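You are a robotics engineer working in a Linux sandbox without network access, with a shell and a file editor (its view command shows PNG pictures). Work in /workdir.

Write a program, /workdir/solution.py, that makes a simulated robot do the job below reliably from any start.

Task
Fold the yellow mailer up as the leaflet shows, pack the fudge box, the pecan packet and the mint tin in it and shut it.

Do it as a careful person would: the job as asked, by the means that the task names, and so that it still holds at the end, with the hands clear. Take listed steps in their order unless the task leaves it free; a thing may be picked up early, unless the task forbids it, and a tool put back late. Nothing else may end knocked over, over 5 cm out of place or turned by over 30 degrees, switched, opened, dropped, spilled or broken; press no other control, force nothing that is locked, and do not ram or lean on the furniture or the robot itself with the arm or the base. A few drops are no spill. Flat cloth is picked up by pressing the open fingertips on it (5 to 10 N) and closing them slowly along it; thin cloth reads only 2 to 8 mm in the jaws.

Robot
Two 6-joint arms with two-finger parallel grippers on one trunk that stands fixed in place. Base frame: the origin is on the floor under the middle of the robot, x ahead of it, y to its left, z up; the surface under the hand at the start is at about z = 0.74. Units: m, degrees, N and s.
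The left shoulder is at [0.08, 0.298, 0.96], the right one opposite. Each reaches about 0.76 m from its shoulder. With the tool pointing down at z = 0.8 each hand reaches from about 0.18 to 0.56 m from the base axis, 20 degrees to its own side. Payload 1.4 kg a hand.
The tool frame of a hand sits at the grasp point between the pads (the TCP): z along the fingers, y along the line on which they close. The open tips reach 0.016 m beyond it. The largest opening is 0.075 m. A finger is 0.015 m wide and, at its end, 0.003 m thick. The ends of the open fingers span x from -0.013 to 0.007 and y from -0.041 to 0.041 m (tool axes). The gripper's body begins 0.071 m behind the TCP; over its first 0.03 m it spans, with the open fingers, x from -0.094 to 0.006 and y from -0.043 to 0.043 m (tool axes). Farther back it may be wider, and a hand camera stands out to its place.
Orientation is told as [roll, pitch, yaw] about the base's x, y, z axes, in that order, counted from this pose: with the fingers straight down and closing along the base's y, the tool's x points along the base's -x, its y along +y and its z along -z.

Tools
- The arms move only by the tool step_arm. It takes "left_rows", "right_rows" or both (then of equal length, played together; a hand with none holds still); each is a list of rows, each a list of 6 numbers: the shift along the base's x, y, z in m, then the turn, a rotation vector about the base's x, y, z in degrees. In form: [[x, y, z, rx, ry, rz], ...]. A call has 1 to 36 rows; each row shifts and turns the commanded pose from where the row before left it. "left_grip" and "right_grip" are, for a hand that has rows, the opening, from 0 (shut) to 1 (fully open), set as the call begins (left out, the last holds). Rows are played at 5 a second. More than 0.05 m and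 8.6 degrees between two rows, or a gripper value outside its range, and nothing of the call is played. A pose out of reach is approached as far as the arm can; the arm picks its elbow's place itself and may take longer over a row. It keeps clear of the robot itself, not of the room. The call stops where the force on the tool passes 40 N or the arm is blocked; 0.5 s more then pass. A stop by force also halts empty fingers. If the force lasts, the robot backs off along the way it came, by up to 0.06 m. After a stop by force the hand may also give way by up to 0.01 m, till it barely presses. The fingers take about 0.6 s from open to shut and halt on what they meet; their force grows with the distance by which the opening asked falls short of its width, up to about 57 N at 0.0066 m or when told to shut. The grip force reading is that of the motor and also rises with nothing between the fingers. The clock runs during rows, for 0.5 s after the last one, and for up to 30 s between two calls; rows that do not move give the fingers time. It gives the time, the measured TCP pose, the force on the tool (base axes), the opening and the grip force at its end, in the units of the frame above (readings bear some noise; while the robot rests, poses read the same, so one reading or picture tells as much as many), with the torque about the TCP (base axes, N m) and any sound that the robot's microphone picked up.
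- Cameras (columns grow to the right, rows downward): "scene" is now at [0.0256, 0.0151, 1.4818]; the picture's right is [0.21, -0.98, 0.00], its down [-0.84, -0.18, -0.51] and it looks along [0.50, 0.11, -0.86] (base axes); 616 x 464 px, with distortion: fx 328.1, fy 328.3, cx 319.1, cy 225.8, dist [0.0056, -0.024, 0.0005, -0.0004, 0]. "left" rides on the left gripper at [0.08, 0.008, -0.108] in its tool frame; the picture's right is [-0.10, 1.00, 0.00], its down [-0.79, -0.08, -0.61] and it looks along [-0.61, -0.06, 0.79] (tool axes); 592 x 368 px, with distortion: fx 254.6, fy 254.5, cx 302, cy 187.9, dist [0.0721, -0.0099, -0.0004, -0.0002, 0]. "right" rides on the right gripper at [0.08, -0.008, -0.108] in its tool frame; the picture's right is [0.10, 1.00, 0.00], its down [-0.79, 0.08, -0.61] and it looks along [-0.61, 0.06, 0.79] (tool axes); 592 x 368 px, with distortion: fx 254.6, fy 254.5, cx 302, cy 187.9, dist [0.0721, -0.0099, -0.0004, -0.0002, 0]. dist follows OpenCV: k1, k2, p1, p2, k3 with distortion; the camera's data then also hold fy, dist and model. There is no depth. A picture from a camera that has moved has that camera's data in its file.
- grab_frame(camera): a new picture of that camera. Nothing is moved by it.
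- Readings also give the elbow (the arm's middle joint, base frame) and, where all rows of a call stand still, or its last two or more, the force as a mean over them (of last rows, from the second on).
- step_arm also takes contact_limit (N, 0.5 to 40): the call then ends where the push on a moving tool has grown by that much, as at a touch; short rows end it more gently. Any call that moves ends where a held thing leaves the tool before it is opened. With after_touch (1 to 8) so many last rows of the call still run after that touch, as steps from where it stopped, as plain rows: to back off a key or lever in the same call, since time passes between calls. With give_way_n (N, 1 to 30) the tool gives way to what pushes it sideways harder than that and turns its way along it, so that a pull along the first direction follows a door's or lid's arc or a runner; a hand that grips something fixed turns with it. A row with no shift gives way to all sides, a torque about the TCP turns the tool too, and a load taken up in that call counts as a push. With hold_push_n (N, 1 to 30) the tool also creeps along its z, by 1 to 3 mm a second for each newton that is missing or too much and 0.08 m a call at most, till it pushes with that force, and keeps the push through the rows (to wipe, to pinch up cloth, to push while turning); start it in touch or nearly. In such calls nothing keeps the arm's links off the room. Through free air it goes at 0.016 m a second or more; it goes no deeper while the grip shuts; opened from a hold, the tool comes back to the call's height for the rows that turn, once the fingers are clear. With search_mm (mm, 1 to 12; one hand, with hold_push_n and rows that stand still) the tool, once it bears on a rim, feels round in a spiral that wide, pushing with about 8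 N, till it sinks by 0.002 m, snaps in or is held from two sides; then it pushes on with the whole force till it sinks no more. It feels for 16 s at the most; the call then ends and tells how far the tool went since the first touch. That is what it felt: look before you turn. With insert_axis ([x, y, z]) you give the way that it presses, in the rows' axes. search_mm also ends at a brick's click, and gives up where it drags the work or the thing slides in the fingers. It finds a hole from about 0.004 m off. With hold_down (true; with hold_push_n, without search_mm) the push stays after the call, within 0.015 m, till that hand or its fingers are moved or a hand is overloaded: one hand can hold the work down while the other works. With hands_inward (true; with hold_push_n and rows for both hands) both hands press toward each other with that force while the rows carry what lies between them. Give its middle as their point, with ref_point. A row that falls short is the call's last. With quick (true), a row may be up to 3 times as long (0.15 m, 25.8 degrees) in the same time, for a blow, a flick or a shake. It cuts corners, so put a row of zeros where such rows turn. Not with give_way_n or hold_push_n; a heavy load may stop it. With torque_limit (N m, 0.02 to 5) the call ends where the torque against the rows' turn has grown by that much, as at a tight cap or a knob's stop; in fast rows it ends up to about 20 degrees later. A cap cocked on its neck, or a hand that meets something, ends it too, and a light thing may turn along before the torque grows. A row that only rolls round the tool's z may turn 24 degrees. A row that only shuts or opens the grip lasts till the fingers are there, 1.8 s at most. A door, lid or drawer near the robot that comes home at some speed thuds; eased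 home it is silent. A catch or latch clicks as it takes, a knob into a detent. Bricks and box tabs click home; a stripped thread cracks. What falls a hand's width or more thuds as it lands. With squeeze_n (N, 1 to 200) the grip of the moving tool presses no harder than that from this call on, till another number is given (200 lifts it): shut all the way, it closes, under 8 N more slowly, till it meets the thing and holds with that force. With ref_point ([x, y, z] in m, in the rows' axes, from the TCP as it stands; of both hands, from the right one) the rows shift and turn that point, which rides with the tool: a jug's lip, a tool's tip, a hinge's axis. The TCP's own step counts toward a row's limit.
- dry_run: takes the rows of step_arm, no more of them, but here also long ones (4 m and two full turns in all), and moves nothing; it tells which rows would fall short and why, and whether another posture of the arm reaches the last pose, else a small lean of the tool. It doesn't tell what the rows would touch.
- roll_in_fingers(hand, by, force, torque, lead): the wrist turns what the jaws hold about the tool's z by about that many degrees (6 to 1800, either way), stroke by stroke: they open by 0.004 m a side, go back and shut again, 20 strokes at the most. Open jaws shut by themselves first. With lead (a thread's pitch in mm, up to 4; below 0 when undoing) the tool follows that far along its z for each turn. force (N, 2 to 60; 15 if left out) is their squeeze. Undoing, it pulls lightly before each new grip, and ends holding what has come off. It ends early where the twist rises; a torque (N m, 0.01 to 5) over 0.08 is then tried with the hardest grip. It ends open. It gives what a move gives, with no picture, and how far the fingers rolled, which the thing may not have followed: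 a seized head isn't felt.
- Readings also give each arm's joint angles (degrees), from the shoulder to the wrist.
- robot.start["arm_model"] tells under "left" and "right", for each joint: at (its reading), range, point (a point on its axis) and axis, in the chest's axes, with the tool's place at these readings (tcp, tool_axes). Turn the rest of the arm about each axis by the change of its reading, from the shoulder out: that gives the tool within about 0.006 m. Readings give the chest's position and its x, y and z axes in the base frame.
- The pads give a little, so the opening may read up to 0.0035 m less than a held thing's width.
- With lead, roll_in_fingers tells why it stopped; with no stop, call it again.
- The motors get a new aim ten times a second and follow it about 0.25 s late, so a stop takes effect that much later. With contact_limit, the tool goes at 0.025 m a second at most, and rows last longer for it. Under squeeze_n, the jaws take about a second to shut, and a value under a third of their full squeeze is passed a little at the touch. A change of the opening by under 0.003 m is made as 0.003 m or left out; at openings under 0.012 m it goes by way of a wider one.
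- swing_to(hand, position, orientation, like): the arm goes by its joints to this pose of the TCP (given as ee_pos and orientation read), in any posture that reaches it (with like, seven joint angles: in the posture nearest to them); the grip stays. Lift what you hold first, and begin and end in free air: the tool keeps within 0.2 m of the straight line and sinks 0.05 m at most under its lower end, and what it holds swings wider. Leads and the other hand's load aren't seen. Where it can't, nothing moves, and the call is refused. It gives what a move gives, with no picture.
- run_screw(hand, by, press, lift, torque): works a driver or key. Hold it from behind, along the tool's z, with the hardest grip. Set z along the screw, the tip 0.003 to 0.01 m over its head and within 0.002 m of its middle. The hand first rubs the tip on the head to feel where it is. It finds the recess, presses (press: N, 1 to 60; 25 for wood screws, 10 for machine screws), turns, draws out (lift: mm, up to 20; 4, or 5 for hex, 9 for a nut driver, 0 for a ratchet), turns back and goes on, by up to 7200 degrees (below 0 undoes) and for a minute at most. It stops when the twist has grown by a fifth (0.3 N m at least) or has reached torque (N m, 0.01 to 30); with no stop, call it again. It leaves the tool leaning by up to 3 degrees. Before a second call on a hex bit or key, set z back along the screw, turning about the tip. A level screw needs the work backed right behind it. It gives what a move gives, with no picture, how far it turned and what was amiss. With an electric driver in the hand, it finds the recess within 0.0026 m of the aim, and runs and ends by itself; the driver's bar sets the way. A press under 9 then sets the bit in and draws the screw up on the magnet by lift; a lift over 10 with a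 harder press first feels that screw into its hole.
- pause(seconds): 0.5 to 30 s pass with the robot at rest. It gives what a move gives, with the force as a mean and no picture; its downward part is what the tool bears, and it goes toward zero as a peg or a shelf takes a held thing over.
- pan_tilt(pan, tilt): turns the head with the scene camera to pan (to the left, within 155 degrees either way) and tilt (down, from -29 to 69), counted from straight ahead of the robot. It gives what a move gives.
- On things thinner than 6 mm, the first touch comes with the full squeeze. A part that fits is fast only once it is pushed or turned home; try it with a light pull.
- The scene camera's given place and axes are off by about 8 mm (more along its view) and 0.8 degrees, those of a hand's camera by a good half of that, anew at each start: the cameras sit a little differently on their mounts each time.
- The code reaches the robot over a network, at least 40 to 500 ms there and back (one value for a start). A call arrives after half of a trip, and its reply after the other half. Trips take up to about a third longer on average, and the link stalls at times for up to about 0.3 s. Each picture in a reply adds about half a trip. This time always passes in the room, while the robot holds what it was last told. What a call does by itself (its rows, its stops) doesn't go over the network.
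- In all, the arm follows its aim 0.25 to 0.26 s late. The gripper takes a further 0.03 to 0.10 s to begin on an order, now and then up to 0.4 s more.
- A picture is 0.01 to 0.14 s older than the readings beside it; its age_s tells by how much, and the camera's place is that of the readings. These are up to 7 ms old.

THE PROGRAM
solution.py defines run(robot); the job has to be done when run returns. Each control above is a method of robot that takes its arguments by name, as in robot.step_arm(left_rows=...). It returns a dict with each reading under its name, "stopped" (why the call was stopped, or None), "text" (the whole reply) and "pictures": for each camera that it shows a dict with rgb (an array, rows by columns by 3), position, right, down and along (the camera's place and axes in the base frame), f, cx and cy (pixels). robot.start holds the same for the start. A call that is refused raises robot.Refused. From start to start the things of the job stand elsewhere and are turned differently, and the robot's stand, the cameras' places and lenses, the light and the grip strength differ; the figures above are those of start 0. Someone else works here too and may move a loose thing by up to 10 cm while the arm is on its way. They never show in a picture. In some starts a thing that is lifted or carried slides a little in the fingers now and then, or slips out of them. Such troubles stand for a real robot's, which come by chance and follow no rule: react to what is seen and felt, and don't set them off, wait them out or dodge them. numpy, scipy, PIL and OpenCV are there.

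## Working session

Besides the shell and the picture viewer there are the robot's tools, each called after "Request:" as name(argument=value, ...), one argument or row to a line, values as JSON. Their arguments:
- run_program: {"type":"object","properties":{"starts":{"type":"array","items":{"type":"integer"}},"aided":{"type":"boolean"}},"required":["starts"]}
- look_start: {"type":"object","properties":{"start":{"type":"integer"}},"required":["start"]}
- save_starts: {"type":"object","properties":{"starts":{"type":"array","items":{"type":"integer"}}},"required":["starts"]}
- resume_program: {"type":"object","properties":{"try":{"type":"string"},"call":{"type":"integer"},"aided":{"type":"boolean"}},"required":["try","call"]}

Start 0 reads:
time: 0.0
left_ee_pos: [0.2925, 0.2679, 1.0122]
left_orientation: [0.4, -0.2, -0.4]
left_force: [0.2, 0.7, -0.6]
left_ft_torque: [0.02, 0.01, -0.02]
left_grip_width: 0.0749
left_gripper_force: 0.1
left_joint angles: [6.9, 1.5, 0.0, 95.7, 82.6, 90.5, 6.6]
left_elbow: [0.0872, 0.2972, 1.224]
right_ee_pos: [0.2681, -0.0392, 0.9897]
right_orientation: [-0.1, 0.0, 1.0]
right_force: [-0.1, -0.3, -0.4]
right_ft_torque: [-0.01, 0.01, 0.0]
right_grip_width: 0.0749
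right_gripper_force: 0.1
right_joint angles: [46.1, 20.4, 0.0, 78.2, 81.4, 90.1, 45.1]
right_elbow: [0.1381, -0.219, 1.2071]
chest position: [-0.0, 0.0001, 0.9601]
chest axes: [[1.0, 0.0, 0.0], [0.0, 1.0, 0.0], [0.0, 0.0, 1.0]]
head pan, tilt: [11.9, 59.0]
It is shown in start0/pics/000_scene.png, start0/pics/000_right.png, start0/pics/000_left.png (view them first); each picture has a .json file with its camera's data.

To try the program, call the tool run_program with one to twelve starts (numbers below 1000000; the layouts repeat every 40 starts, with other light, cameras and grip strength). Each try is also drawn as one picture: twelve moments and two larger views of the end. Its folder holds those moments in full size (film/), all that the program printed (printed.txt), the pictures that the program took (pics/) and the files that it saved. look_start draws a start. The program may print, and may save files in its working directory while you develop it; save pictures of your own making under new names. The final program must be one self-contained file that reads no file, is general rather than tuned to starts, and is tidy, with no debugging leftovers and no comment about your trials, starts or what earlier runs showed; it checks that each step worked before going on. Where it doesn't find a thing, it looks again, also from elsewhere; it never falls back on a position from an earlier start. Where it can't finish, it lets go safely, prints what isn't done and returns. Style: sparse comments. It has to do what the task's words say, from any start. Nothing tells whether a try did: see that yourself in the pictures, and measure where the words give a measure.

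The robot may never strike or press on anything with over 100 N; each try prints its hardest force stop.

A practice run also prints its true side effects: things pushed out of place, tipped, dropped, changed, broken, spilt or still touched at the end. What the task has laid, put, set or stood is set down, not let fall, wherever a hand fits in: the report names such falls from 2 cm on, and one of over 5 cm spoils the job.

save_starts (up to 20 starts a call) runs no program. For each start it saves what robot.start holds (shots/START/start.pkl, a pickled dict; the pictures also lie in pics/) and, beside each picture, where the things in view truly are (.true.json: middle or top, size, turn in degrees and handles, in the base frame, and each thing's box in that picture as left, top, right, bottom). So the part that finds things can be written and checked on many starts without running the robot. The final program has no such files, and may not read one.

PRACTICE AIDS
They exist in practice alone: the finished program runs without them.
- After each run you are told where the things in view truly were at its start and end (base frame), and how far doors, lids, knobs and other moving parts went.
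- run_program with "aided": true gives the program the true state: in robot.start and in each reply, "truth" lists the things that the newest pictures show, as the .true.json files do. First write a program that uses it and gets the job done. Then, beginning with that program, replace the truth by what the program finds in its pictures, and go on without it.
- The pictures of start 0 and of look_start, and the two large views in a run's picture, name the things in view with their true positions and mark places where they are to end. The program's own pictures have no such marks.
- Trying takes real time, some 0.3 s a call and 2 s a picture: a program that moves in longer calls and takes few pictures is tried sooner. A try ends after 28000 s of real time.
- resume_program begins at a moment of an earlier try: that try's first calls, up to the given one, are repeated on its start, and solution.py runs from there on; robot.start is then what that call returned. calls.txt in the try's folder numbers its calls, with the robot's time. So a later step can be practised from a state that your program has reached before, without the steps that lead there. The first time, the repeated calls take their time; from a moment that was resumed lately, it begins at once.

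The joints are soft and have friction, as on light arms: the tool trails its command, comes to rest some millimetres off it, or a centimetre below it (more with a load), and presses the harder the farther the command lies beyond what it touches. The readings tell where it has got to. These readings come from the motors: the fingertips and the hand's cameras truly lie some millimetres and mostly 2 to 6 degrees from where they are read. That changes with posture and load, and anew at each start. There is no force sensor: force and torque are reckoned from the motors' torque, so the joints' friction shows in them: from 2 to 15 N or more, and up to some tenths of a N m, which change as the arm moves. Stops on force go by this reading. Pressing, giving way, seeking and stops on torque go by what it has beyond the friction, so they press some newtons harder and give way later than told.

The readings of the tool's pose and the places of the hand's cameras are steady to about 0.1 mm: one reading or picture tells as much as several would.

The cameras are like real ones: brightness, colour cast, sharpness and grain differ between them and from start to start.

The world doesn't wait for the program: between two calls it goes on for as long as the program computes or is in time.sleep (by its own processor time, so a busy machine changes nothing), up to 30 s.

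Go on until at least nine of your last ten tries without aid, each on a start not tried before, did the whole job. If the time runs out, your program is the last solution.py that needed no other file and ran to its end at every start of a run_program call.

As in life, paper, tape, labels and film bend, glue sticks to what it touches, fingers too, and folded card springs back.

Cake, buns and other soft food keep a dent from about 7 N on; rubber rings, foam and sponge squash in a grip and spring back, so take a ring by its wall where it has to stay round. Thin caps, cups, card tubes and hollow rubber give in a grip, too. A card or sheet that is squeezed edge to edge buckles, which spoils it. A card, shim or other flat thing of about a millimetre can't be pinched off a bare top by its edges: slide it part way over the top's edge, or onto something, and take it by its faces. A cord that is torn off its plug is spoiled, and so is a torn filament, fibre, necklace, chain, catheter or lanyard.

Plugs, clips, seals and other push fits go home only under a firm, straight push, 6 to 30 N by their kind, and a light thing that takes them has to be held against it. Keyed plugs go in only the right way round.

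```bash
cd /workdir; ls -laR . | head -50; nproc; free -g; python3 --version
```

```text
.:
total 16
drwxr-xr-x  4 agent agent 4096 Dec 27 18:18 .
drwxr-xr-x 22 root  root  4096 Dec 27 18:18 ..
drwxr-xr-x  2 agent agent 4096 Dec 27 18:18 pics
drwxr-xr-x  3 agent agent 4096 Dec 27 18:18 start0

./pics:
total 8
drwxr-xr-x 2 agent agent 4096 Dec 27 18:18 .
drwxr-xr-x 4 agent agent 4096 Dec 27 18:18 ..

./start0:
total 12
drwxr-xr-x 3 agent agent 4096 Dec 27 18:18 .
drwxr-xr-x 4 agent agent 4096 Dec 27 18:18 ..
drwxr-xr-x 2 agent agent 4096 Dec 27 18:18 pics

./start0/pics:
total 1068
drwxr-xr-x 2 agent agent   4096 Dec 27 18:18 .
drwxr-xr-x 3 agent agent   4096 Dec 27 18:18 ..
-rw-r--r-- 1 agent agent    278 Jan  1  1970 000_left.json
-rw-r--r-- 1 agent agent 315872 Jan  1  1970 000_left.png
-rw-r--r-- 1 agent agent    278 Jan  1  1970 000_right.json
-rw-r--r-- 1 agent agent 317857 Jan  1  1970 000_right.png
-rw-r--r-- 1 agent agent    276 Jan  1  1970 000_scene.json
-rw-r--r-- 1 agent agent 430130 Jan  1  1970 000_scene.png
2
               total        used        free      shared  buff/cache   available
Mem:               3           0           3           0           0           3
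Swap:              0           0           0
Python 3.13.15
```

View /workdir/start0/pics/000_scene.png

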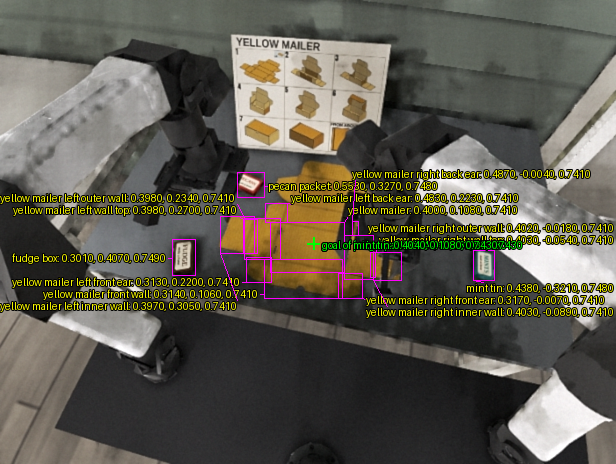

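View /workdir/start0/pics/000_right.png

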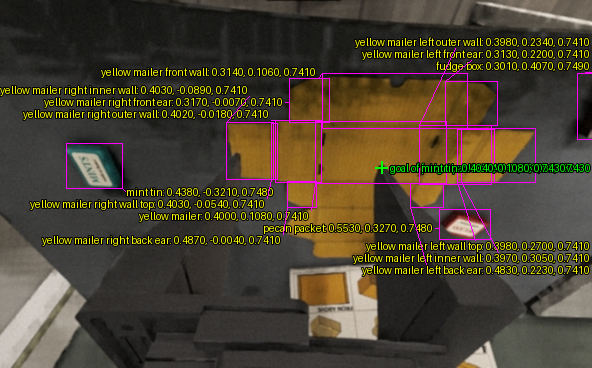

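View /workdir/start0/pics/000_left.png

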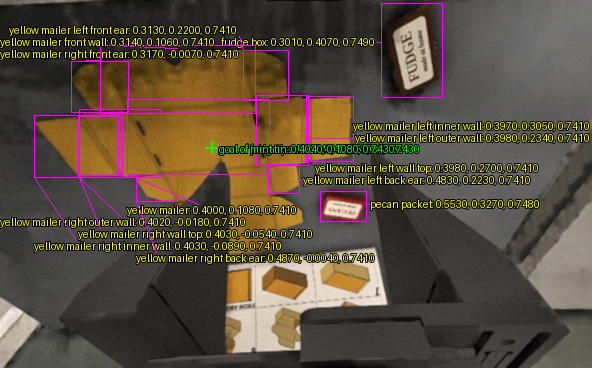

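Request:
save_starts(
  starts=[0,1,2,3,4,5,6,7,8,9,10,11,12,13,14,15,16,17,18,19],
)

```text
shots/0: start.pkl, pics/000_scene.true.json, pics/000_right.true.json, pics/000_left.true.json
shots/1: start.pkl, pics/000_scene.true.json, pics/000_right.true.json, pics/000_left.true.json
shots/2: start.pkl, pics/000_scene.true.json, pics/000_right.true.json, pics/000_left.true.json
shots/3: start.pkl, pics/000_scene.true.json, pics/000_right.true.json, pics/000_left.true.json
shots/4: start.pkl, pics/000_scene.true.json, pics/000_right.true.json, pics/000_left.true.json
shots/5: start.pkl, pics/000_scene.true.json, pics/000_right.true.json, pics/000_left.true.json
shots/6: start.pkl, pics/000_scene.true.json, pics/000_right.true.json, pics/000_left.true.json
shots/7: start.pkl, pics/000_scene.true.json, pics/000_right.true.json, pics/000_left.true.json
shots/8: start.pkl, pics/000_scene.true.json, pics/000_right.true.json, pics/000_left.true.json
shots/9: start.pkl, pics/000_scene.true.json, pics/000_right.true.json, pics/000_left.true.json
shots/10: start.pkl, pics/000_scene.true.json, pics/000_right.true.json, pics/000_left.true.json
shots/11: start.pkl, pics/000_scene.true.json, pics/000_right.true.json, pics/000_left.true.json
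shots/12: start.pkl, pics/000_scene.true.json, pics/000_right.true.json, pics/000_left.true.json
shots/13: start.pkl, pics/000_scene.true.json, pics/000_right.true.json, pics/000_left.true.json
shots/14: start.pkl, pics/000_scene.true.json, pics/000_right.true.json, pics/000_left.true.json
shots/15: start.pkl, pics/000_scene.true.json, pics/000_right.true.json, pics/000_left.true.json
shots/16: start.pkl, pics/000_scene.true.json, pics/000_right.true.json, pics/000_left.true.json
shots/17: start.pkl, pics/000_scene.true.json, pics/000_right.true.json, pics/000_left.true.json
shots/18: start.pkl, pics/000_scene.true.json, pics/000_right.true.json, pics/000_left.true.json
shots/19: start.pkl, pics/000_scene.true.json, pics/000_right.true.json, pics/000_left.true.json
```

```bash
cd /workdir; cat start0/pics/*.json; ls -R shots | head -30; ls pics | head
```

```text
{"position": [0.2124, 0.2761, 1.1202], "right": [0.1047, 0.9944, 0.0081], "down": [0.7848, -0.0876, 0.6135], "along": [0.6108, -0.058, -0.7897], "f": 254.6, "cx": 302.0, "cy": 187.9, "fy": 254.5, "dist": [0.0721, -0.0099, -0.0004, -0.0002, 0], "model": "radial", "age_s": 0.029}{"position": [0.1885, -0.0489, 1.098], "right": [-0.1137, 0.9935, -0.001], "down": [0.7862, 0.0906, 0.6113], "along": [0.6074, 0.0688, -0.7914], "f": 254.6, "cx": 302.0, "cy": 187.9, "fy": 254.5, "dist": [0.0721, -0.0099, -0.0004, -0.0002, 0], "model": "radial", "age_s": 0.026}{"position": [0.0256, 0.0151, 1.4818], "right": [0.2067, -0.9784, 0.0], "down": [-0.8389, -0.1772, -0.5147], "along": [0.5035, 0.1064, -0.8574], "f": 328.1, "cx": 319.1, "cy": 225.8, "fy": 328.3, "dist": [0.0056, -0.024, 0.0005, -0.0004, 0], "model": "radial", "age_s": 0.024}shots:
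0
1
10
11
12
13
14
15
16
17
18
19
2
3
4
5
6
7
8
9

shots/0:
pics
start.pkl

shots/0/pics:
000_left.json
000_left.png
000_left.true.json
```

```bash
cd /workdir; cat shots/0/pics/000_scene.true.json; echo; python3 -c "
import pickle
d=pickle.load(open('shots/0/start.pkl','rb'))
for k,v in d.items():
    if k=='pictures':
        for c,p in v.items(): print(c,{a:(b.shape if a=='rgb' else b) for a,b in p.items()})
    else: print(k,v)
"; python3 -c "
import cv2,scipy,numpy;print(cv2.__version__,scipy.__version__,numpy.__version__)"; pip list 2>/dev/null
```

```text
{"time_s": 0.0, "things": [{"name": "yellow mailer", "centre": [0.4, 0.108, 0.741], "size": [0.186, 0.108, 0.003], "yaw": -89.0, "tilt": 0, "foot_top_z": [0.74, 0.743], "box": [270, 222, 344, 272]}, {"name": "fudge box", "centre": [0.301, 0.407, 0.749], "size": [0.085, 0.048, 0.018], "yaw": -158.0, "tilt": 0, "foot_top_z": [0.74, 0.758], "box": [172, 239, 195, 275]}, {"name": "yellow mailer inside", "top": [0.404, 0.108, 0.743], "size": [0.142, 0.081], "yaw": -89.0}, {"name": "pecan packet", "centre": [0.553, 0.327, 0.748], "size": [0.075, 0.05, 0.017], "yaw": -106.0, "tilt": 0, "foot_top_z": [0.74, 0.757], "box": [237, 172, 264, 197]}, {"name": "mint tin", "centre": [0.438, -0.321, 0.748], "size": [0.07, 0.044, 0.017], "yaw": 178.0, "tilt": 0, "foot_top_z": [0.74, 0.757], "box": [473, 250, 494, 280]}, {"name": "yellow mailer right front ear", "centre": [0.317, -0.007, 0.741], "handles": [[0.321, -0.025, 0.741]], "moves": "turns", "axis": [-1.0, -0.02, 0.0], "pivot": [0.314, 0.017, 0.741], "now": -0.0, "shut_open": [90.0, 0.0], "box": [338, 273, 362, 298]}, {"name": "yellow mailer left front ear", "centre": [0.313, 0.22, 0.741], "handles": [[0.317, 0.238, 0.741]], "moves": "turns", "axis": [1.0, 0.02, 0.0], "pivot":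 [0.312, 0.196, 0.741], "now": -0.0, "shut_open": [90.0, 0.0], "box": [246, 257, 271, 282]}, {"name": "yellow mailer right outer wall", "centre": [0.402, -0.018, 0.741], "moves": "turns", "axis": [-1.0, -0.02, 0.0], "pivot": [0.402, 0.015, 0.741], "now": -0.0, "shut_open": [90.0, 0.0], "box": [344, 235, 373, 279]}, {"name": "yellow mailer front wall", "centre": [0.314, 0.106, 0.741], "moves": "turns", "axis": [-0.02, 1.0, 0.0], "pivot": [0.346, 0.107, 0.741], "now": 0.0, "shut_open": [90.0, 0.0], "box": [264, 259, 342, 298]}, {"name": "yellow mailer right wall top", "centre": [0.403, -0.054, 0.741], "moves": "turns", "axis": [-1.0, -0.02, 0.0], "pivot": [0.403, -0.05, 0.741], "now": 0.0, "shut_open": [90.0, 0.0], "box": [370, 252, 375, 277]}, {"name": "yellow mailer left wall top", "centre": [0.398, 0.27, 0.741], "moves": "turns", "axis": [1.0, 0.02, 0.0], "pivot": [0.398, 0.266, 0.741], "now": 0.0, "shut_open": [90.0, 0.0], "box": [243, 219, 257, 253]}, {"name": "yellow mailer right inner wall", "centre": [0.403, -0.089, 0.741], "handles": [[0.404, -0.113, 0.741]], "moves": "turns", "axis": [-1.0, -0.02, 0.0], "pivot": [0.403, -0.057, 0.741], "now": 0.0, "shut_open": [90.0, 0.0], "box": [373, 252, 401, 280]}, {"name": "yellow mailer left inner wall", "centre": [0.397, 0.305, 0.741], "handles": [[0.397, 0.329, 0.741]], "moves": "turns", "axis": [1.0, 0.02, 0.0], "pivot": [0.398, 0.273, 0.741], "now": 0.0, "shut_open": [90.0, 0.0], "box": [220, 216, 254, 253]}, {"name": "yellow mailer left outer wall", "centre": [0.398, 0.234, 0.741], "moves": "turns", "axis": [1.0, 0.02, 0.0], "pivot": [0.399, 0.201, 0.741], "now": -0.0, "shut_open": [90.0, 0.0], "box": [244, 218, 280, 259]}, {"name": "yellow mailer left back ear", "centre": [0.483, 0.223, 0.741], "handles": [[0.479, 0.241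, 0.741]], "moves": "turns", "axis": [1.0, 0.02, 0.0], "pivot": [0.486, 0.199, 0.741], "now": 0.0, "shut_open": [90.0, 0.0], "box": [265, 203, 287, 222]}, {"name": "yellow mailer right back ear", "centre": [0.487, -0.004, 0.741], "handles": [[0.484, -0.023, 0.741]], "moves": "turns", "axis": [-1.0, -0.02, 0.0], "pivot": [0.489, 0.019, 0.741], "now": 0.0, "shut_open": [90.0, 0.0], "box": [352, 221, 358, 235]}]}
stopped None
text time: 0.0
left_ee_pos: [0.2925, 0.2679, 1.0122]
left_orientation: [0.4, -0.2, -0.4]
left_force: [0.2, 0.7, -0.6]
left_ft_torque: [0.02, 0.01, -0.02]
left_grip_width: 0.0749
left_gripper_force: 0.1
left_joint angles: [6.9, 1.5, 0.0, 95.7, 82.6, 90.5, 6.6]
left_elbow: [0.0872, 0.2972, 1.224]
right_ee_pos: [0.2681, -0.0392, 0.9897]
right_orientation: [-0.1, 0.0, 1.0]
right_force: [-0.1, -0.3, -0.4]
right_ft_torque: [-0.01, 0.01, 0.0]
right_grip_width: 0.0749
right_gripper_force: 0.1
right_joint angles: [46.1, 20.4, 0.0, 78.2, 81.4, 90.1, 45.1]
right_elbow: [0.1381, -0.219, 1.2071]
chest position: [-0.0, 0.0001, 0.9601]
chest axes: [[1.0, 0.0, 0.0], [0.0, 1.0, 0.0], [0.0, 0.0, 1.0]]
head pan, tilt: [11.9, 59.0]
time 0.0
left_ee_pos [0.2925, 0.2679, 1.0122]
left_orientation [0.4, -0.2, -0.4]
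left_force [0.2, 0.7, -0.6]
left_ft_torque [0.02, 0.01, -0.02]
left_grip_width 0.0749
left_gripper_force 0.1
left_joint angles [6.9, 1.5, 0.0, 95.7, 82.6, 90.5, 6.6]
left_elbow [0.0872, 0.2972, 1.224]
right_ee_pos [0.2681, -0.0392, 0.9897]
right_orientation [-0.1, 0.0, 1.0]
right_force [-0.1, -0.3, -0.4]
right_ft_torque [-0.01, 0.01, 0.0]
right_grip_width 0.0749
right_gripper_force 0.1
right_joint angles [46.1, 20.4, 0.0, 78.2, 81.4, 90.1, 45.1]
right_elbow [0.1381, -0.219, 1.2071]
chest position [-0.0, 0.0001, 0.9601]
chest axes [[1.0, 0.0, 0.0], [0.0, 1.0, 0.0], [0.0, 0.0, 1.0]]
head pan, tilt [11.9, 59.0]
scene {'position': array([0.0256, 0.0151, 1.4818]), 'right': array([ 0.2067, -0.9784,  0.    ]), 'down': array([-0.8389, -0.1772, -0.5147]), 'along': array([ 0.5035,  0.1064, -0.8574]), 'f': 328.1, 'cx': 319.1, 'cy': 225.8, 'fy': 328.3, 'dist': array([ 0.0056, -0.024 ,  0.0005, -0.0004,  0.    ]), 'model': 'radial', 'age_s': 0.024, 'rgb': (464, 616, 3)}
right {'position': array([ 0.1885, -0.0489,  1.098 ]), 'right': array([-0.1137,  0.9935, -0.001 ]), 'down': array([0.7862, 0.0906, 0.6113]), 'along': array([ 0.6074,  0.0688, -0.7914]), 'f': 254.6, 'cx': 302.0, 'cy': 187.9, 'fy': 254.5, 'dist': array([ 0.0721, -0.0099, -0.0004, -0.0002,  0.    ]), 'model': 'radial', 'age_s': 0.026, 'rgb': (368, 592, 3)}
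left {'position': array([0.2124, 0.2761, 1.1202]), 'right': array([0.1047, 0.9944, 0.0081]), 'down': array([ 0.7848, -0.0876,  0.6135]), 'along': array([ 0.6108, -0.058 , -0.7897]), 'f': 254.6, 'cx': 302.0, 'cy': 187.9, 'fy': 254.5, 'dist': array([ 0.0721, -0.0099, -0.0004, -0.0002,  0.    ]), 'model': 'radial', 'age_s': 0.029, 'rgb': (368, 592, 3)}
arm_model {'left': {'at': [6.95, 1.54, 0.0, 95.68, 82.62, 90.46, 6.57], 'range': [[-148.0, 173.0], [-88.0, 118.0], [0.0, 0.0], [2.0, 175.0], [-88.0, 88.0], [2.0, 178.0], [-118.0, 118.0]], 'point': [[0.06, 0.3, -0.0409], [0.0799, 0.2976, 0.0], [0.0799, 0.2976, 0.0], [0.0869, 0.2967, 0.2639], [0.3357, 0.2664, 0.2926], [0.3751, 0.2616, 0.2187], [0.336, 0.2667, 0.1833]], 'axis': [[0.0, 0.0, -1.0], [0.121, 0.9927, 0.0], [0.0, 0.0, 0.0], [0.121, 0.9927, 0.0], [0.121, 0.9927, 0.0], [0.9927, -0.121, 0.0026], [-0.0036, -0.0077, 1.0]], 'slides': [False, False, False, False, False, False, False], 'tcp': [0.2925, 0.268, 0.0522], 'tool_axes': [[-1.0, 0.0067, -0.0035], [0.0067, 0.9999, 0.0077], [0.0036, 0.0077, -1.0]]}, 'right': {'at': [46.06, 20.44, 0.0, 78.22, 81.35, 90.06, 45.09], 'range': [[-148.0, 173.0], [-88.0, 118.0], [0.0, 0.0], [2.0, 175.0], [-88.0, 88.0], [2.0, 178.0], [-118.0, 118.0]], 'point': [[0.06, -0.3, -0.0409], [0.0739, -0.2856, 0.0], [0.0739, -0.2856, 0.0], [0.1378, -0.2192, 0.2474], [0.3122, -0.0383, 0.2698], [0.3396, -0.0098, 0.1958], [0.3122, -0.0383, 0.1605]], 'axis': [[0.0, 0.0, 1.0], [-0.7201, 0.6939, 0.0], [0.0, 0.0, 0.0], [-0.7201, 0.6939, 0.0], [-0.7201, 0.6939, 0.0], [-0.6939, -0.7201, 0.0003], [0.0006, -0.0009, -1.0]], 'slides': [False, False, False, False, False, False, False], 'tcp': [0.2683, -0.0392, 0.0295], 'tool_axes': [[-0.9999, -0.0169, -0.0006], [-0.0169, 0.9999, -0.0009], [0.0006, -0.0009, -1.0]]}}
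4.12.0 1.16.1 2.3.5
```

```bash
cd /workdir; mkdir -p tmp; python3 -c "
from PIL import Image
im=Image.open('shots/0/pics/000_scene.png').crop((220,25,400,165)).resize((1260,980),Image.LANCZOS); im.save('tmp/leaf.png')
ims=[Image.open(f'shots/{i}/pics/000_scene.png') for i in range(9)]
W=Image.new('RGB',(616*3,464*3))
for i,m in enumerate(ims): W.paste(m,((i%3)*616,(i//3)*464))
W.save('tmp/m.png')
"
```

```text
(no output)
```

View /workdir/tmp/leaf.png

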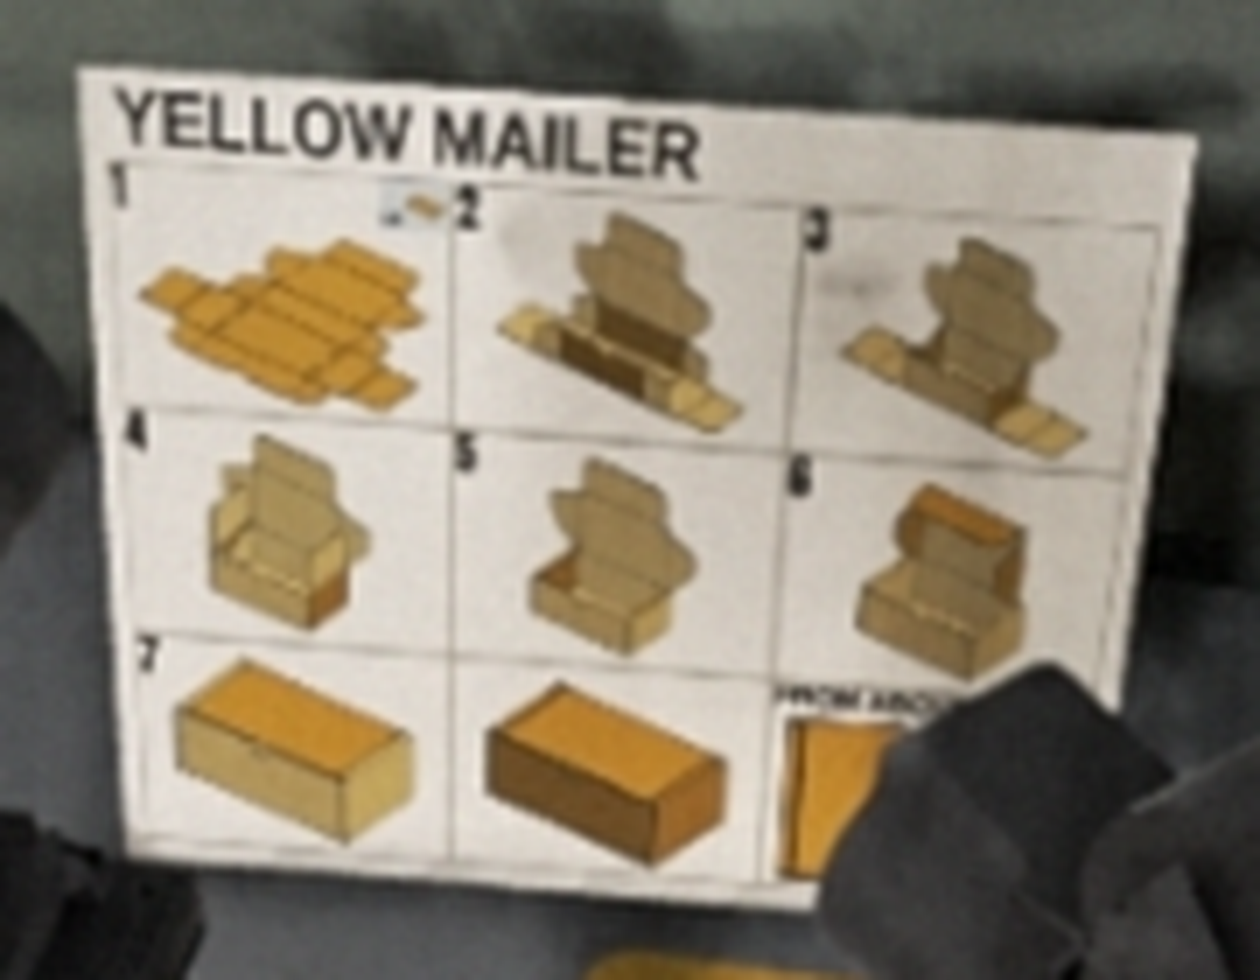

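View /workdir/tmp/m.png

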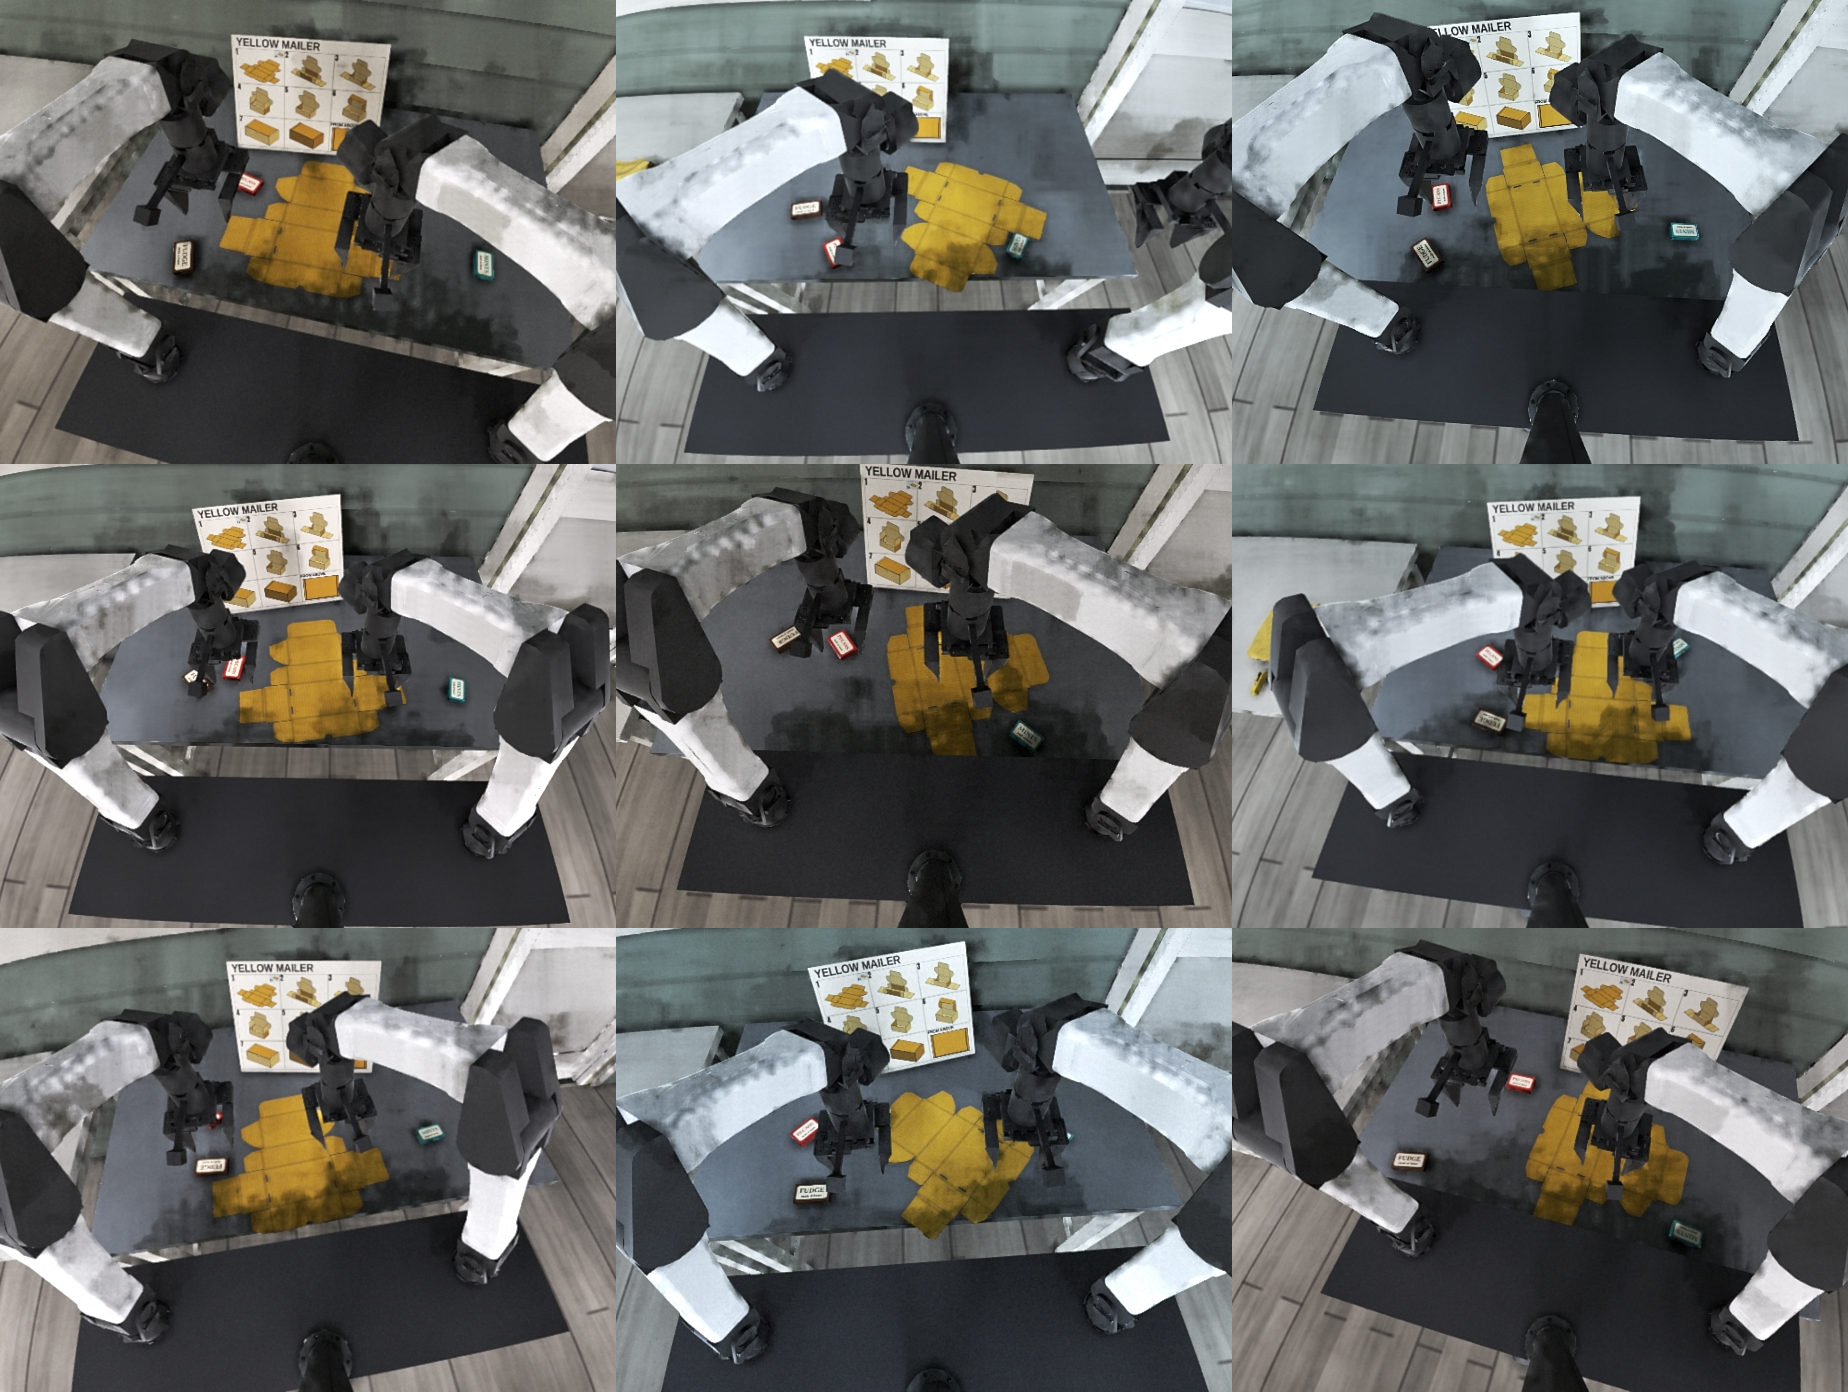

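Request:
save_starts(
  starts=[20,21,22,23,24,25,26,27,28,29,30,31,32,33,34,35,36,37,38,39],
)

```text
shots/20: start.pkl, pics/000_scene.true.json, pics/000_right.true.json, pics/000_left.true.json
shots/21: start.pkl, pics/000_scene.true.json, pics/000_right.true.json, pics/000_left.true.json
shots/22: start.pkl, pics/000_scene.true.json, pics/000_right.true.json, pics/000_left.true.json
shots/23: start.pkl, pics/000_scene.true.json, pics/000_right.true.json, pics/000_left.true.json
shots/24: start.pkl, pics/000_scene.true.json, pics/000_right.true.json, pics/000_left.true.json
shots/25: start.pkl, pics/000_scene.true.json, pics/000_right.true.json, pics/000_left.true.json
shots/26: start.pkl, pics/000_scene.true.json, pics/000_right.true.json, pics/000_left.true.json
shots/27: start.pkl, pics/000_scene.true.json, pics/000_right.true.json, pics/000_left.true.json
shots/28: start.pkl, pics/000_scene.true.json, pics/000_right.true.json, pics/000_left.true.json
shots/29: start.pkl, pics/000_scene.true.json, pics/000_right.true.json, pics/000_left.true.json
shots/30: start.pkl, pics/000_scene.true.json, pics/000_right.true.json, pics/000_left.true.json
shots/31: start.pkl, pics/000_scene.true.json, pics/000_right.true.json, pics/000_left.true.json
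shots/32: start.pkl, pics/000_scene.true.json, pics/000_right.true.json, pics/000_left.true.json
shots/33: start.pkl, pics/000_scene.true.json, pics/000_right.true.json, pics/000_left.true.json
shots/34: start.pkl, pics/000_scene.true.json, pics/000_right.true.json, pics/000_left.true.json
shots/35: start.pkl, pics/000_scene.true.json, pics/000_right.true.json, pics/000_left.true.json
shots/36: start.pkl, pics/000_scene.true.json, pics/000_right.true.json, pics/000_left.true.json
shots/37: start.pkl, pics/000_scene.true.json, pics/000_right.true.json, pics/000_left.true.json
shots/38: start.pkl, pics/000_scene.true.json, pics/000_right.true.json, pics/000_left.true.json
shots/39: start.pkl, pics/000_scene.true.json, pics/000_right.true.json, pics/000_left.true.json
```

```bash
cd /workdir; cat > tmp/tab.py <<'E'
import json,glob,pickle,numpy as np
for i in range(40):
    T={}
    for c in ['scene','left','right']:
        for t in json.load(open(f'shots/{i}/pics/000_{c}.true.json'))['things']: T[t['name']]=t
    m=T.get('yellow mailer')
    d=pickle.load(open(f'shots/{i}/start.pkl','rb'))
    fw=T.get('yellow mailer front wall')
    s=f"{i:2d} {m['centre']} {m['size']} yaw {m['yaw']:6.0f} " if m else f'{i} none'
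    for n in ['fudge box','pecan packet','mint tin']:
        t=T.get(n)
        s+=f"| {t['centre'][:2]} {t['size']} {t['yaw']:5.0f}" if t else '| --'
    print(s, len(T))
names=set()
for f in glob.glob('shots/*/pics/*.true.json'):
    for t in json.load(open(f))['things']: names.add(t['name'])
print(sorted(names))
E
python3 tmp/tab.py
```

```text
 0 [0.4, 0.108, 0.741] [0.186, 0.108, 0.003] yaw    -89 | [0.301, 0.407] [0.085, 0.048, 0.018]  -158| [0.553, 0.327] [0.075, 0.05, 0.017]  -106| [0.438, -0.321] [0.07, 0.044, 0.017]   178 16
 1 [0.518, -0.126, 0.741] [0.186, 0.108, 0.003] yaw     66 | [0.485, 0.358] [0.085, 0.048, 0.018]   -81| [0.347, 0.251] [0.075, 0.05, 0.017]  -152| [0.363, -0.247] [0.07, 0.044, 0.017]   -28 16
 2 [0.411, 0.076, 0.741] [0.186, 0.108, 0.003] yaw   -160 | [0.262, 0.341] [0.085, 0.048, 0.018]    42| [0.434, 0.341] [0.075, 0.05, 0.017]    17| [0.365, -0.325] [0.07, 0.044, 0.017]    91 16
 3 [0.41, -0.002, 0.741] [0.186, 0.108, 0.003] yaw    -82 | [0.449, 0.353] [0.085, 0.048, 0.018]  -135| [0.5, 0.255] [0.075, 0.05, 0.017]   175| [0.437, -0.379] [0.07, 0.044, 0.017]   167 16
 4 [0.398, 0.005, 0.741] [0.186, 0.108, 0.003] yaw   -167 | [0.494, 0.411] [0.085, 0.048, 0.018]   131| [0.478, 0.261] [0.075, 0.05, 0.017]  -143| [0.238, -0.207] [0.07, 0.044, 0.017]  -129 16
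 5 [0.342, -0.091, 0.741] [0.186, 0.108, 0.003] yaw    -89 | [0.292, 0.199] [0.085, 0.048, 0.018]    75| [0.491, 0.238] [0.075, 0.05, 0.017]  -126| [0.584, -0.305] [0.07, 0.044, 0.017]   133 16
 6 [0.335, 0.0, 0.741] [0.186, 0.108, 0.003] yaw    -86 | [0.413, 0.23] [0.085, 0.048, 0.018]    84| [0.581, 0.24] [0.075, 0.05, 0.017]  -137| [0.415, -0.377] [0.07, 0.044, 0.017]   -81 16
 7 [0.437, -0.131, 0.741] [0.186, 0.108, 0.003] yaw    -41 | [0.366, 0.267] [0.085, 0.048, 0.018]   -90| [0.549, 0.304] [0.075, 0.05, 0.017]   -45| [0.49, -0.364] [0.07, 0.044, 0.017]  -134 16
 8 [0.411, 0.033, 0.741] [0.186, 0.108, 0.003] yaw    174 | [0.244, 0.453] [0.085, 0.048, 0.018]   -79| [0.563, 0.25] [0.075, 0.05, 0.017]   -90| [0.238, -0.258] [0.07, 0.044, 0.017]    81 16
 9 [0.394, 0.171, 0.741] [0.186, 0.108, 0.003] yaw   -146 | [0.386, 0.449] [0.085, 0.048, 0.018]  -166| [0.487, 0.427] [0.075, 0.05, 0.017]  -105| [0.267, -0.33] [0.07, 0.044, 0.017]   107 16
10 [0.457, 0.037, 0.741] [0.186, 0.108, 0.003] yaw    -83 | [0.641, 0.367] [0.085, 0.048, 0.018]   -85| [0.54, 0.277] [0.075, 0.05, 0.017]    72| [0.457, -0.327] [0.07, 0.044, 0.017]   -22 16
11 [0.362, -0.248, 0.741] [0.186, 0.108, 0.003] yaw    -30 | [0.251, 0.009] [0.085, 0.048, 0.018]  -111| [0.229, 0.19] [0.075, 0.05, 0.017]   -83| [0.195, -0.486] [0.07, 0.044, 0.017]   102 16
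12 [0.456, -0.019, 0.741] [0.186, 0.108, 0.003] yaw    115 | [0.388, 0.23] [0.085, 0.048, 0.018]  -168| [0.508, 0.281] [0.075, 0.05, 0.017]    82| [0.414, -0.343] [0.07, 0.044, 0.017]   -47 16
13 [0.433, -0.024, 0.741] [0.186, 0.108, 0.003] yaw    -77 | [0.474, 0.325] [0.085, 0.048, 0.018]    24| [0.586, 0.284] [0.075, 0.05, 0.017]    68| [0.445, -0.349] [0.07, 0.044, 0.017]    52 16
14 [0.306, -0.138, 0.741] [0.186, 0.108, 0.003] yaw   -100 | [0.286, 0.324] [0.085, 0.048, 0.018]  -148| [0.505, 0.129] [0.075, 0.05, 0.017]    16| [0.493, -0.42] [0.07, 0.044, 0.017]   -90 16
15 [0.391, 0.081, 0.741] [0.186, 0.108, 0.003] yaw   -109 | [0.444, 0.404] [0.085, 0.048, 0.018]  -116| [0.596, 0.313] [0.075, 0.05, 0.017]    91| [0.407, -0.189] [0.07, 0.044, 0.017]    35 16
16 [0.435, 0.135, 0.741] [0.186, 0.108, 0.003] yaw   -106 | [0.362, 0.515] [0.085, 0.048, 0.018]    42| [0.305, 0.357] [0.075, 0.05, 0.017]    73| [0.465, -0.201] [0.07, 0.044, 0.017]    70 16
17 [0.423, 0.134, 0.741] [0.186, 0.108, 0.003] yaw     55 | [0.287, 0.399] [0.085, 0.048, 0.018]    51| [0.479, 0.461] [0.075, 0.05, 0.017]   -28| [0.343, -0.254] [0.07, 0.044, 0.017]    67 16
18 [0.327, -0.004, 0.741] [0.186, 0.108, 0.003] yaw   -119 | [0.384, 0.444] [0.085, 0.048, 0.018]   -22| [0.547, 0.346] [0.075, 0.05, 0.017]   -24| [0.401, -0.345] [0.07, 0.044, 0.017]    93 16
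19 [0.54, -0.058, 0.741] [0.186, 0.108, 0.003] yaw    119 | [0.407, 0.368] [0.085, 0.048, 0.018]   127| [0.342, 0.258] [0.075, 0.05, 0.017]    10| [0.399, -0.381] [0.07, 0.044, 0.017]    41 16
20 [0.458, 0.163, 0.741] [0.186, 0.108, 0.003] yaw   -161 | [0.411, 0.481] [0.085, 0.048, 0.018]  -149| [0.285, 0.364] [0.075, 0.05, 0.017]    79| [0.375, -0.236] [0.07, 0.044, 0.017]   -43 16
21 [0.441, 0.031, 0.741] [0.186, 0.108, 0.003] yaw   -105 | [0.411, 0.408] [0.085, 0.048, 0.018]   101| [0.609, 0.298] [0.075, 0.05, 0.017]   125| [0.5, -0.311] [0.07, 0.044, 0.017]    60 16
22 [0.468, 0.041, 0.741] [0.186, 0.108, 0.003] yaw     73 | [0.351, 0.493] [0.085, 0.048, 0.018]   165| [0.475, 0.373] [0.075, 0.05, 0.017]    -1| [0.269, -0.122] [0.07, 0.044, 0.017]   152 16
23 [0.434, 0.005, 0.741] [0.186, 0.108, 0.003] yaw    -94 | [0.313, 0.367] [0.085, 0.048, 0.018]    44| [0.575, 0.275] [0.075, 0.05, 0.017]   125| [0.409, -0.323] [0.07, 0.044, 0.017]   -47 16
24 [0.348, -0.051, 0.741] [0.186, 0.108, 0.003] yaw   -104 | [0.468, 0.293] [0.085, 0.048, 0.018]    37| [0.61, 0.172] [0.075, 0.05, 0.017]    67| [0.417, -0.289] [0.07, 0.044, 0.017]  -164 16
25 [0.452, -0.044, 0.741] [0.186, 0.108, 0.003] yaw   -116 | [0.579, 0.346] [0.085, 0.048, 0.018]   100| [0.707, 0.111] [0.075, 0.05, 0.017]   -92| [0.705, -0.29] [0.07, 0.044, 0.017]    50 11
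26 [0.459, 0.011, 0.741] [0.186, 0.108, 0.003] yaw    -81 | [0.357, 0.375] [0.085, 0.048, 0.018]    67| [0.597, 0.281] [0.075, 0.05, 0.017]   152| [0.531, -0.309] [0.07, 0.044, 0.017]    48 16
27 [0.482, -0.096, 0.741] [0.186, 0.108, 0.003] yaw     91 | [0.387, 0.159] [0.085, 0.048, 0.018]   -87| [0.601, 0.139] [0.075, 0.05, 0.017]   174| [0.295, -0.337] [0.07, 0.044, 0.017]  -126 16
28 [0.444, 0.045, 0.741] [0.186, 0.108, 0.003] yaw    -99 | [0.411, 0.362] [0.085, 0.048, 0.018]    95| [0.518, 0.404] [0.075, 0.05, 0.017]  -178| [0.578, -0.207] [0.07, 0.044, 0.017]    43 16
29 [0.292, -0.153, 0.741] [0.186, 0.108, 0.003] yaw    -73 | [0.522, 0.062] [0.085, 0.048, 0.018]   159| [0.362, 0.129] [0.075, 0.05, 0.017]   -68| [0.512, -0.316] [0.07, 0.044, 0.017]    28 16
30 [0.373, -0.152, 0.741] [0.186, 0.108, 0.003] yaw    -63 | [0.453, 0.153] [0.085, 0.048, 0.018]    12| [0.256, 0.243] [0.075, 0.05, 0.017]  -105| [0.351, -0.372] [0.07, 0.044, 0.017]   -11 16
31 [0.411, -0.088, 0.741] [0.186, 0.108, 0.003] yaw    -34 | [0.389, 0.365] [0.085, 0.048, 0.018]   -44| [0.529, 0.25] [0.075, 0.05, 0.017]    66| [0.291, -0.432] [0.07, 0.044, 0.017]    22 16
32 [0.394, -0.039, 0.741] [0.186, 0.108, 0.003] yaw    177 | [0.26, 0.371] [0.085, 0.048, 0.018]   -93| [0.261, 0.215] [0.075, 0.05, 0.017]   -78| [0.225, -0.301] [0.07, 0.044, 0.017]   100 16
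33 [0.292, 0.032, 0.741] [0.186, 0.108, 0.003] yaw   -122 | [0.314, 0.322] [0.085, 0.048, 0.018]   136| [0.525, 0.138] [0.075, 0.05, 0.017]  -129| [0.336, -0.319] [0.07, 0.044, 0.017]    43 16
34 [0.385, -0.069, 0.741] [0.186, 0.108, 0.003] yaw   -119 | [0.289, 0.291] [0.085, 0.048, 0.018]   147| [0.575, 0.189] [0.075, 0.05, 0.017]    48| [0.362, -0.341] [0.07, 0.044, 0.017]    41 16
35 [0.41, 0.08, 0.741] [0.186, 0.108, 0.003] yaw    -88 | [0.642, 0.264] [0.085, 0.048, 0.018]   -66| [0.545, 0.286] [0.075, 0.05, 0.017]   -91| [0.579, -0.119] [0.07, 0.044, 0.017]   179 16
36 [0.455, -0.163, 0.741] [0.186, 0.108, 0.003] yaw    -21 | [0.377, 0.329] [0.085, 0.048, 0.018]   150| [0.326, 0.169] [0.075, 0.05, 0.017]   134| [0.307, -0.345] [0.07, 0.044, 0.017]   -83 16
37 [0.409, -0.063, 0.741] [0.186, 0.108, 0.003] yaw    -36 | [0.309, 0.221] [0.085, 0.048, 0.018]    -5| [0.458, 0.267] [0.075, 0.05, 0.017]   -72| [0.281, -0.329] [0.07, 0.044, 0.017]    77 16
38 [0.425, -0.032, 0.741] [0.186, 0.108, 0.003] yaw    158 | [0.288, 0.333] [0.085, 0.048, 0.018]   162| [0.435, 0.228] [0.075, 0.05, 0.017]   -34| [0.275, -0.389] [0.07, 0.044, 0.017]   -53 16
39 [0.47, 0.007, 0.741] [0.186, 0.108, 0.003] yaw     86 | [0.301, 0.305] [0.085, 0.048, 0.018]   177| [0.19, 0.206] [0.075, 0.05, 0.017]    65| [0.257, -0.201] [0.07, 0.044, 0.017]   100 16
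['fudge box', 'mint tin', 'pecan packet', 'yellow mailer', 'yellow mailer back wall', 'yellow mailer front wall', 'yellow mailer inside', 'yellow mailer left back ear', 'yellow mailer left front ear', 'yellow mailer left inner wall', 'yellow mailer left lid wing', 'yellow mailer left outer wall', 'yellow mailer left wall top', 'yellow mailer lid', 'yellow mailer right back ear', 'yellow mailer right front ear', 'yellow mailer right inner wall', 'yellow mailer right lid wing', 'yellow mailer right outer wall', 'yellow mailer right wall top', 'yellow mailer tuck flap', 'yellow peg']
```

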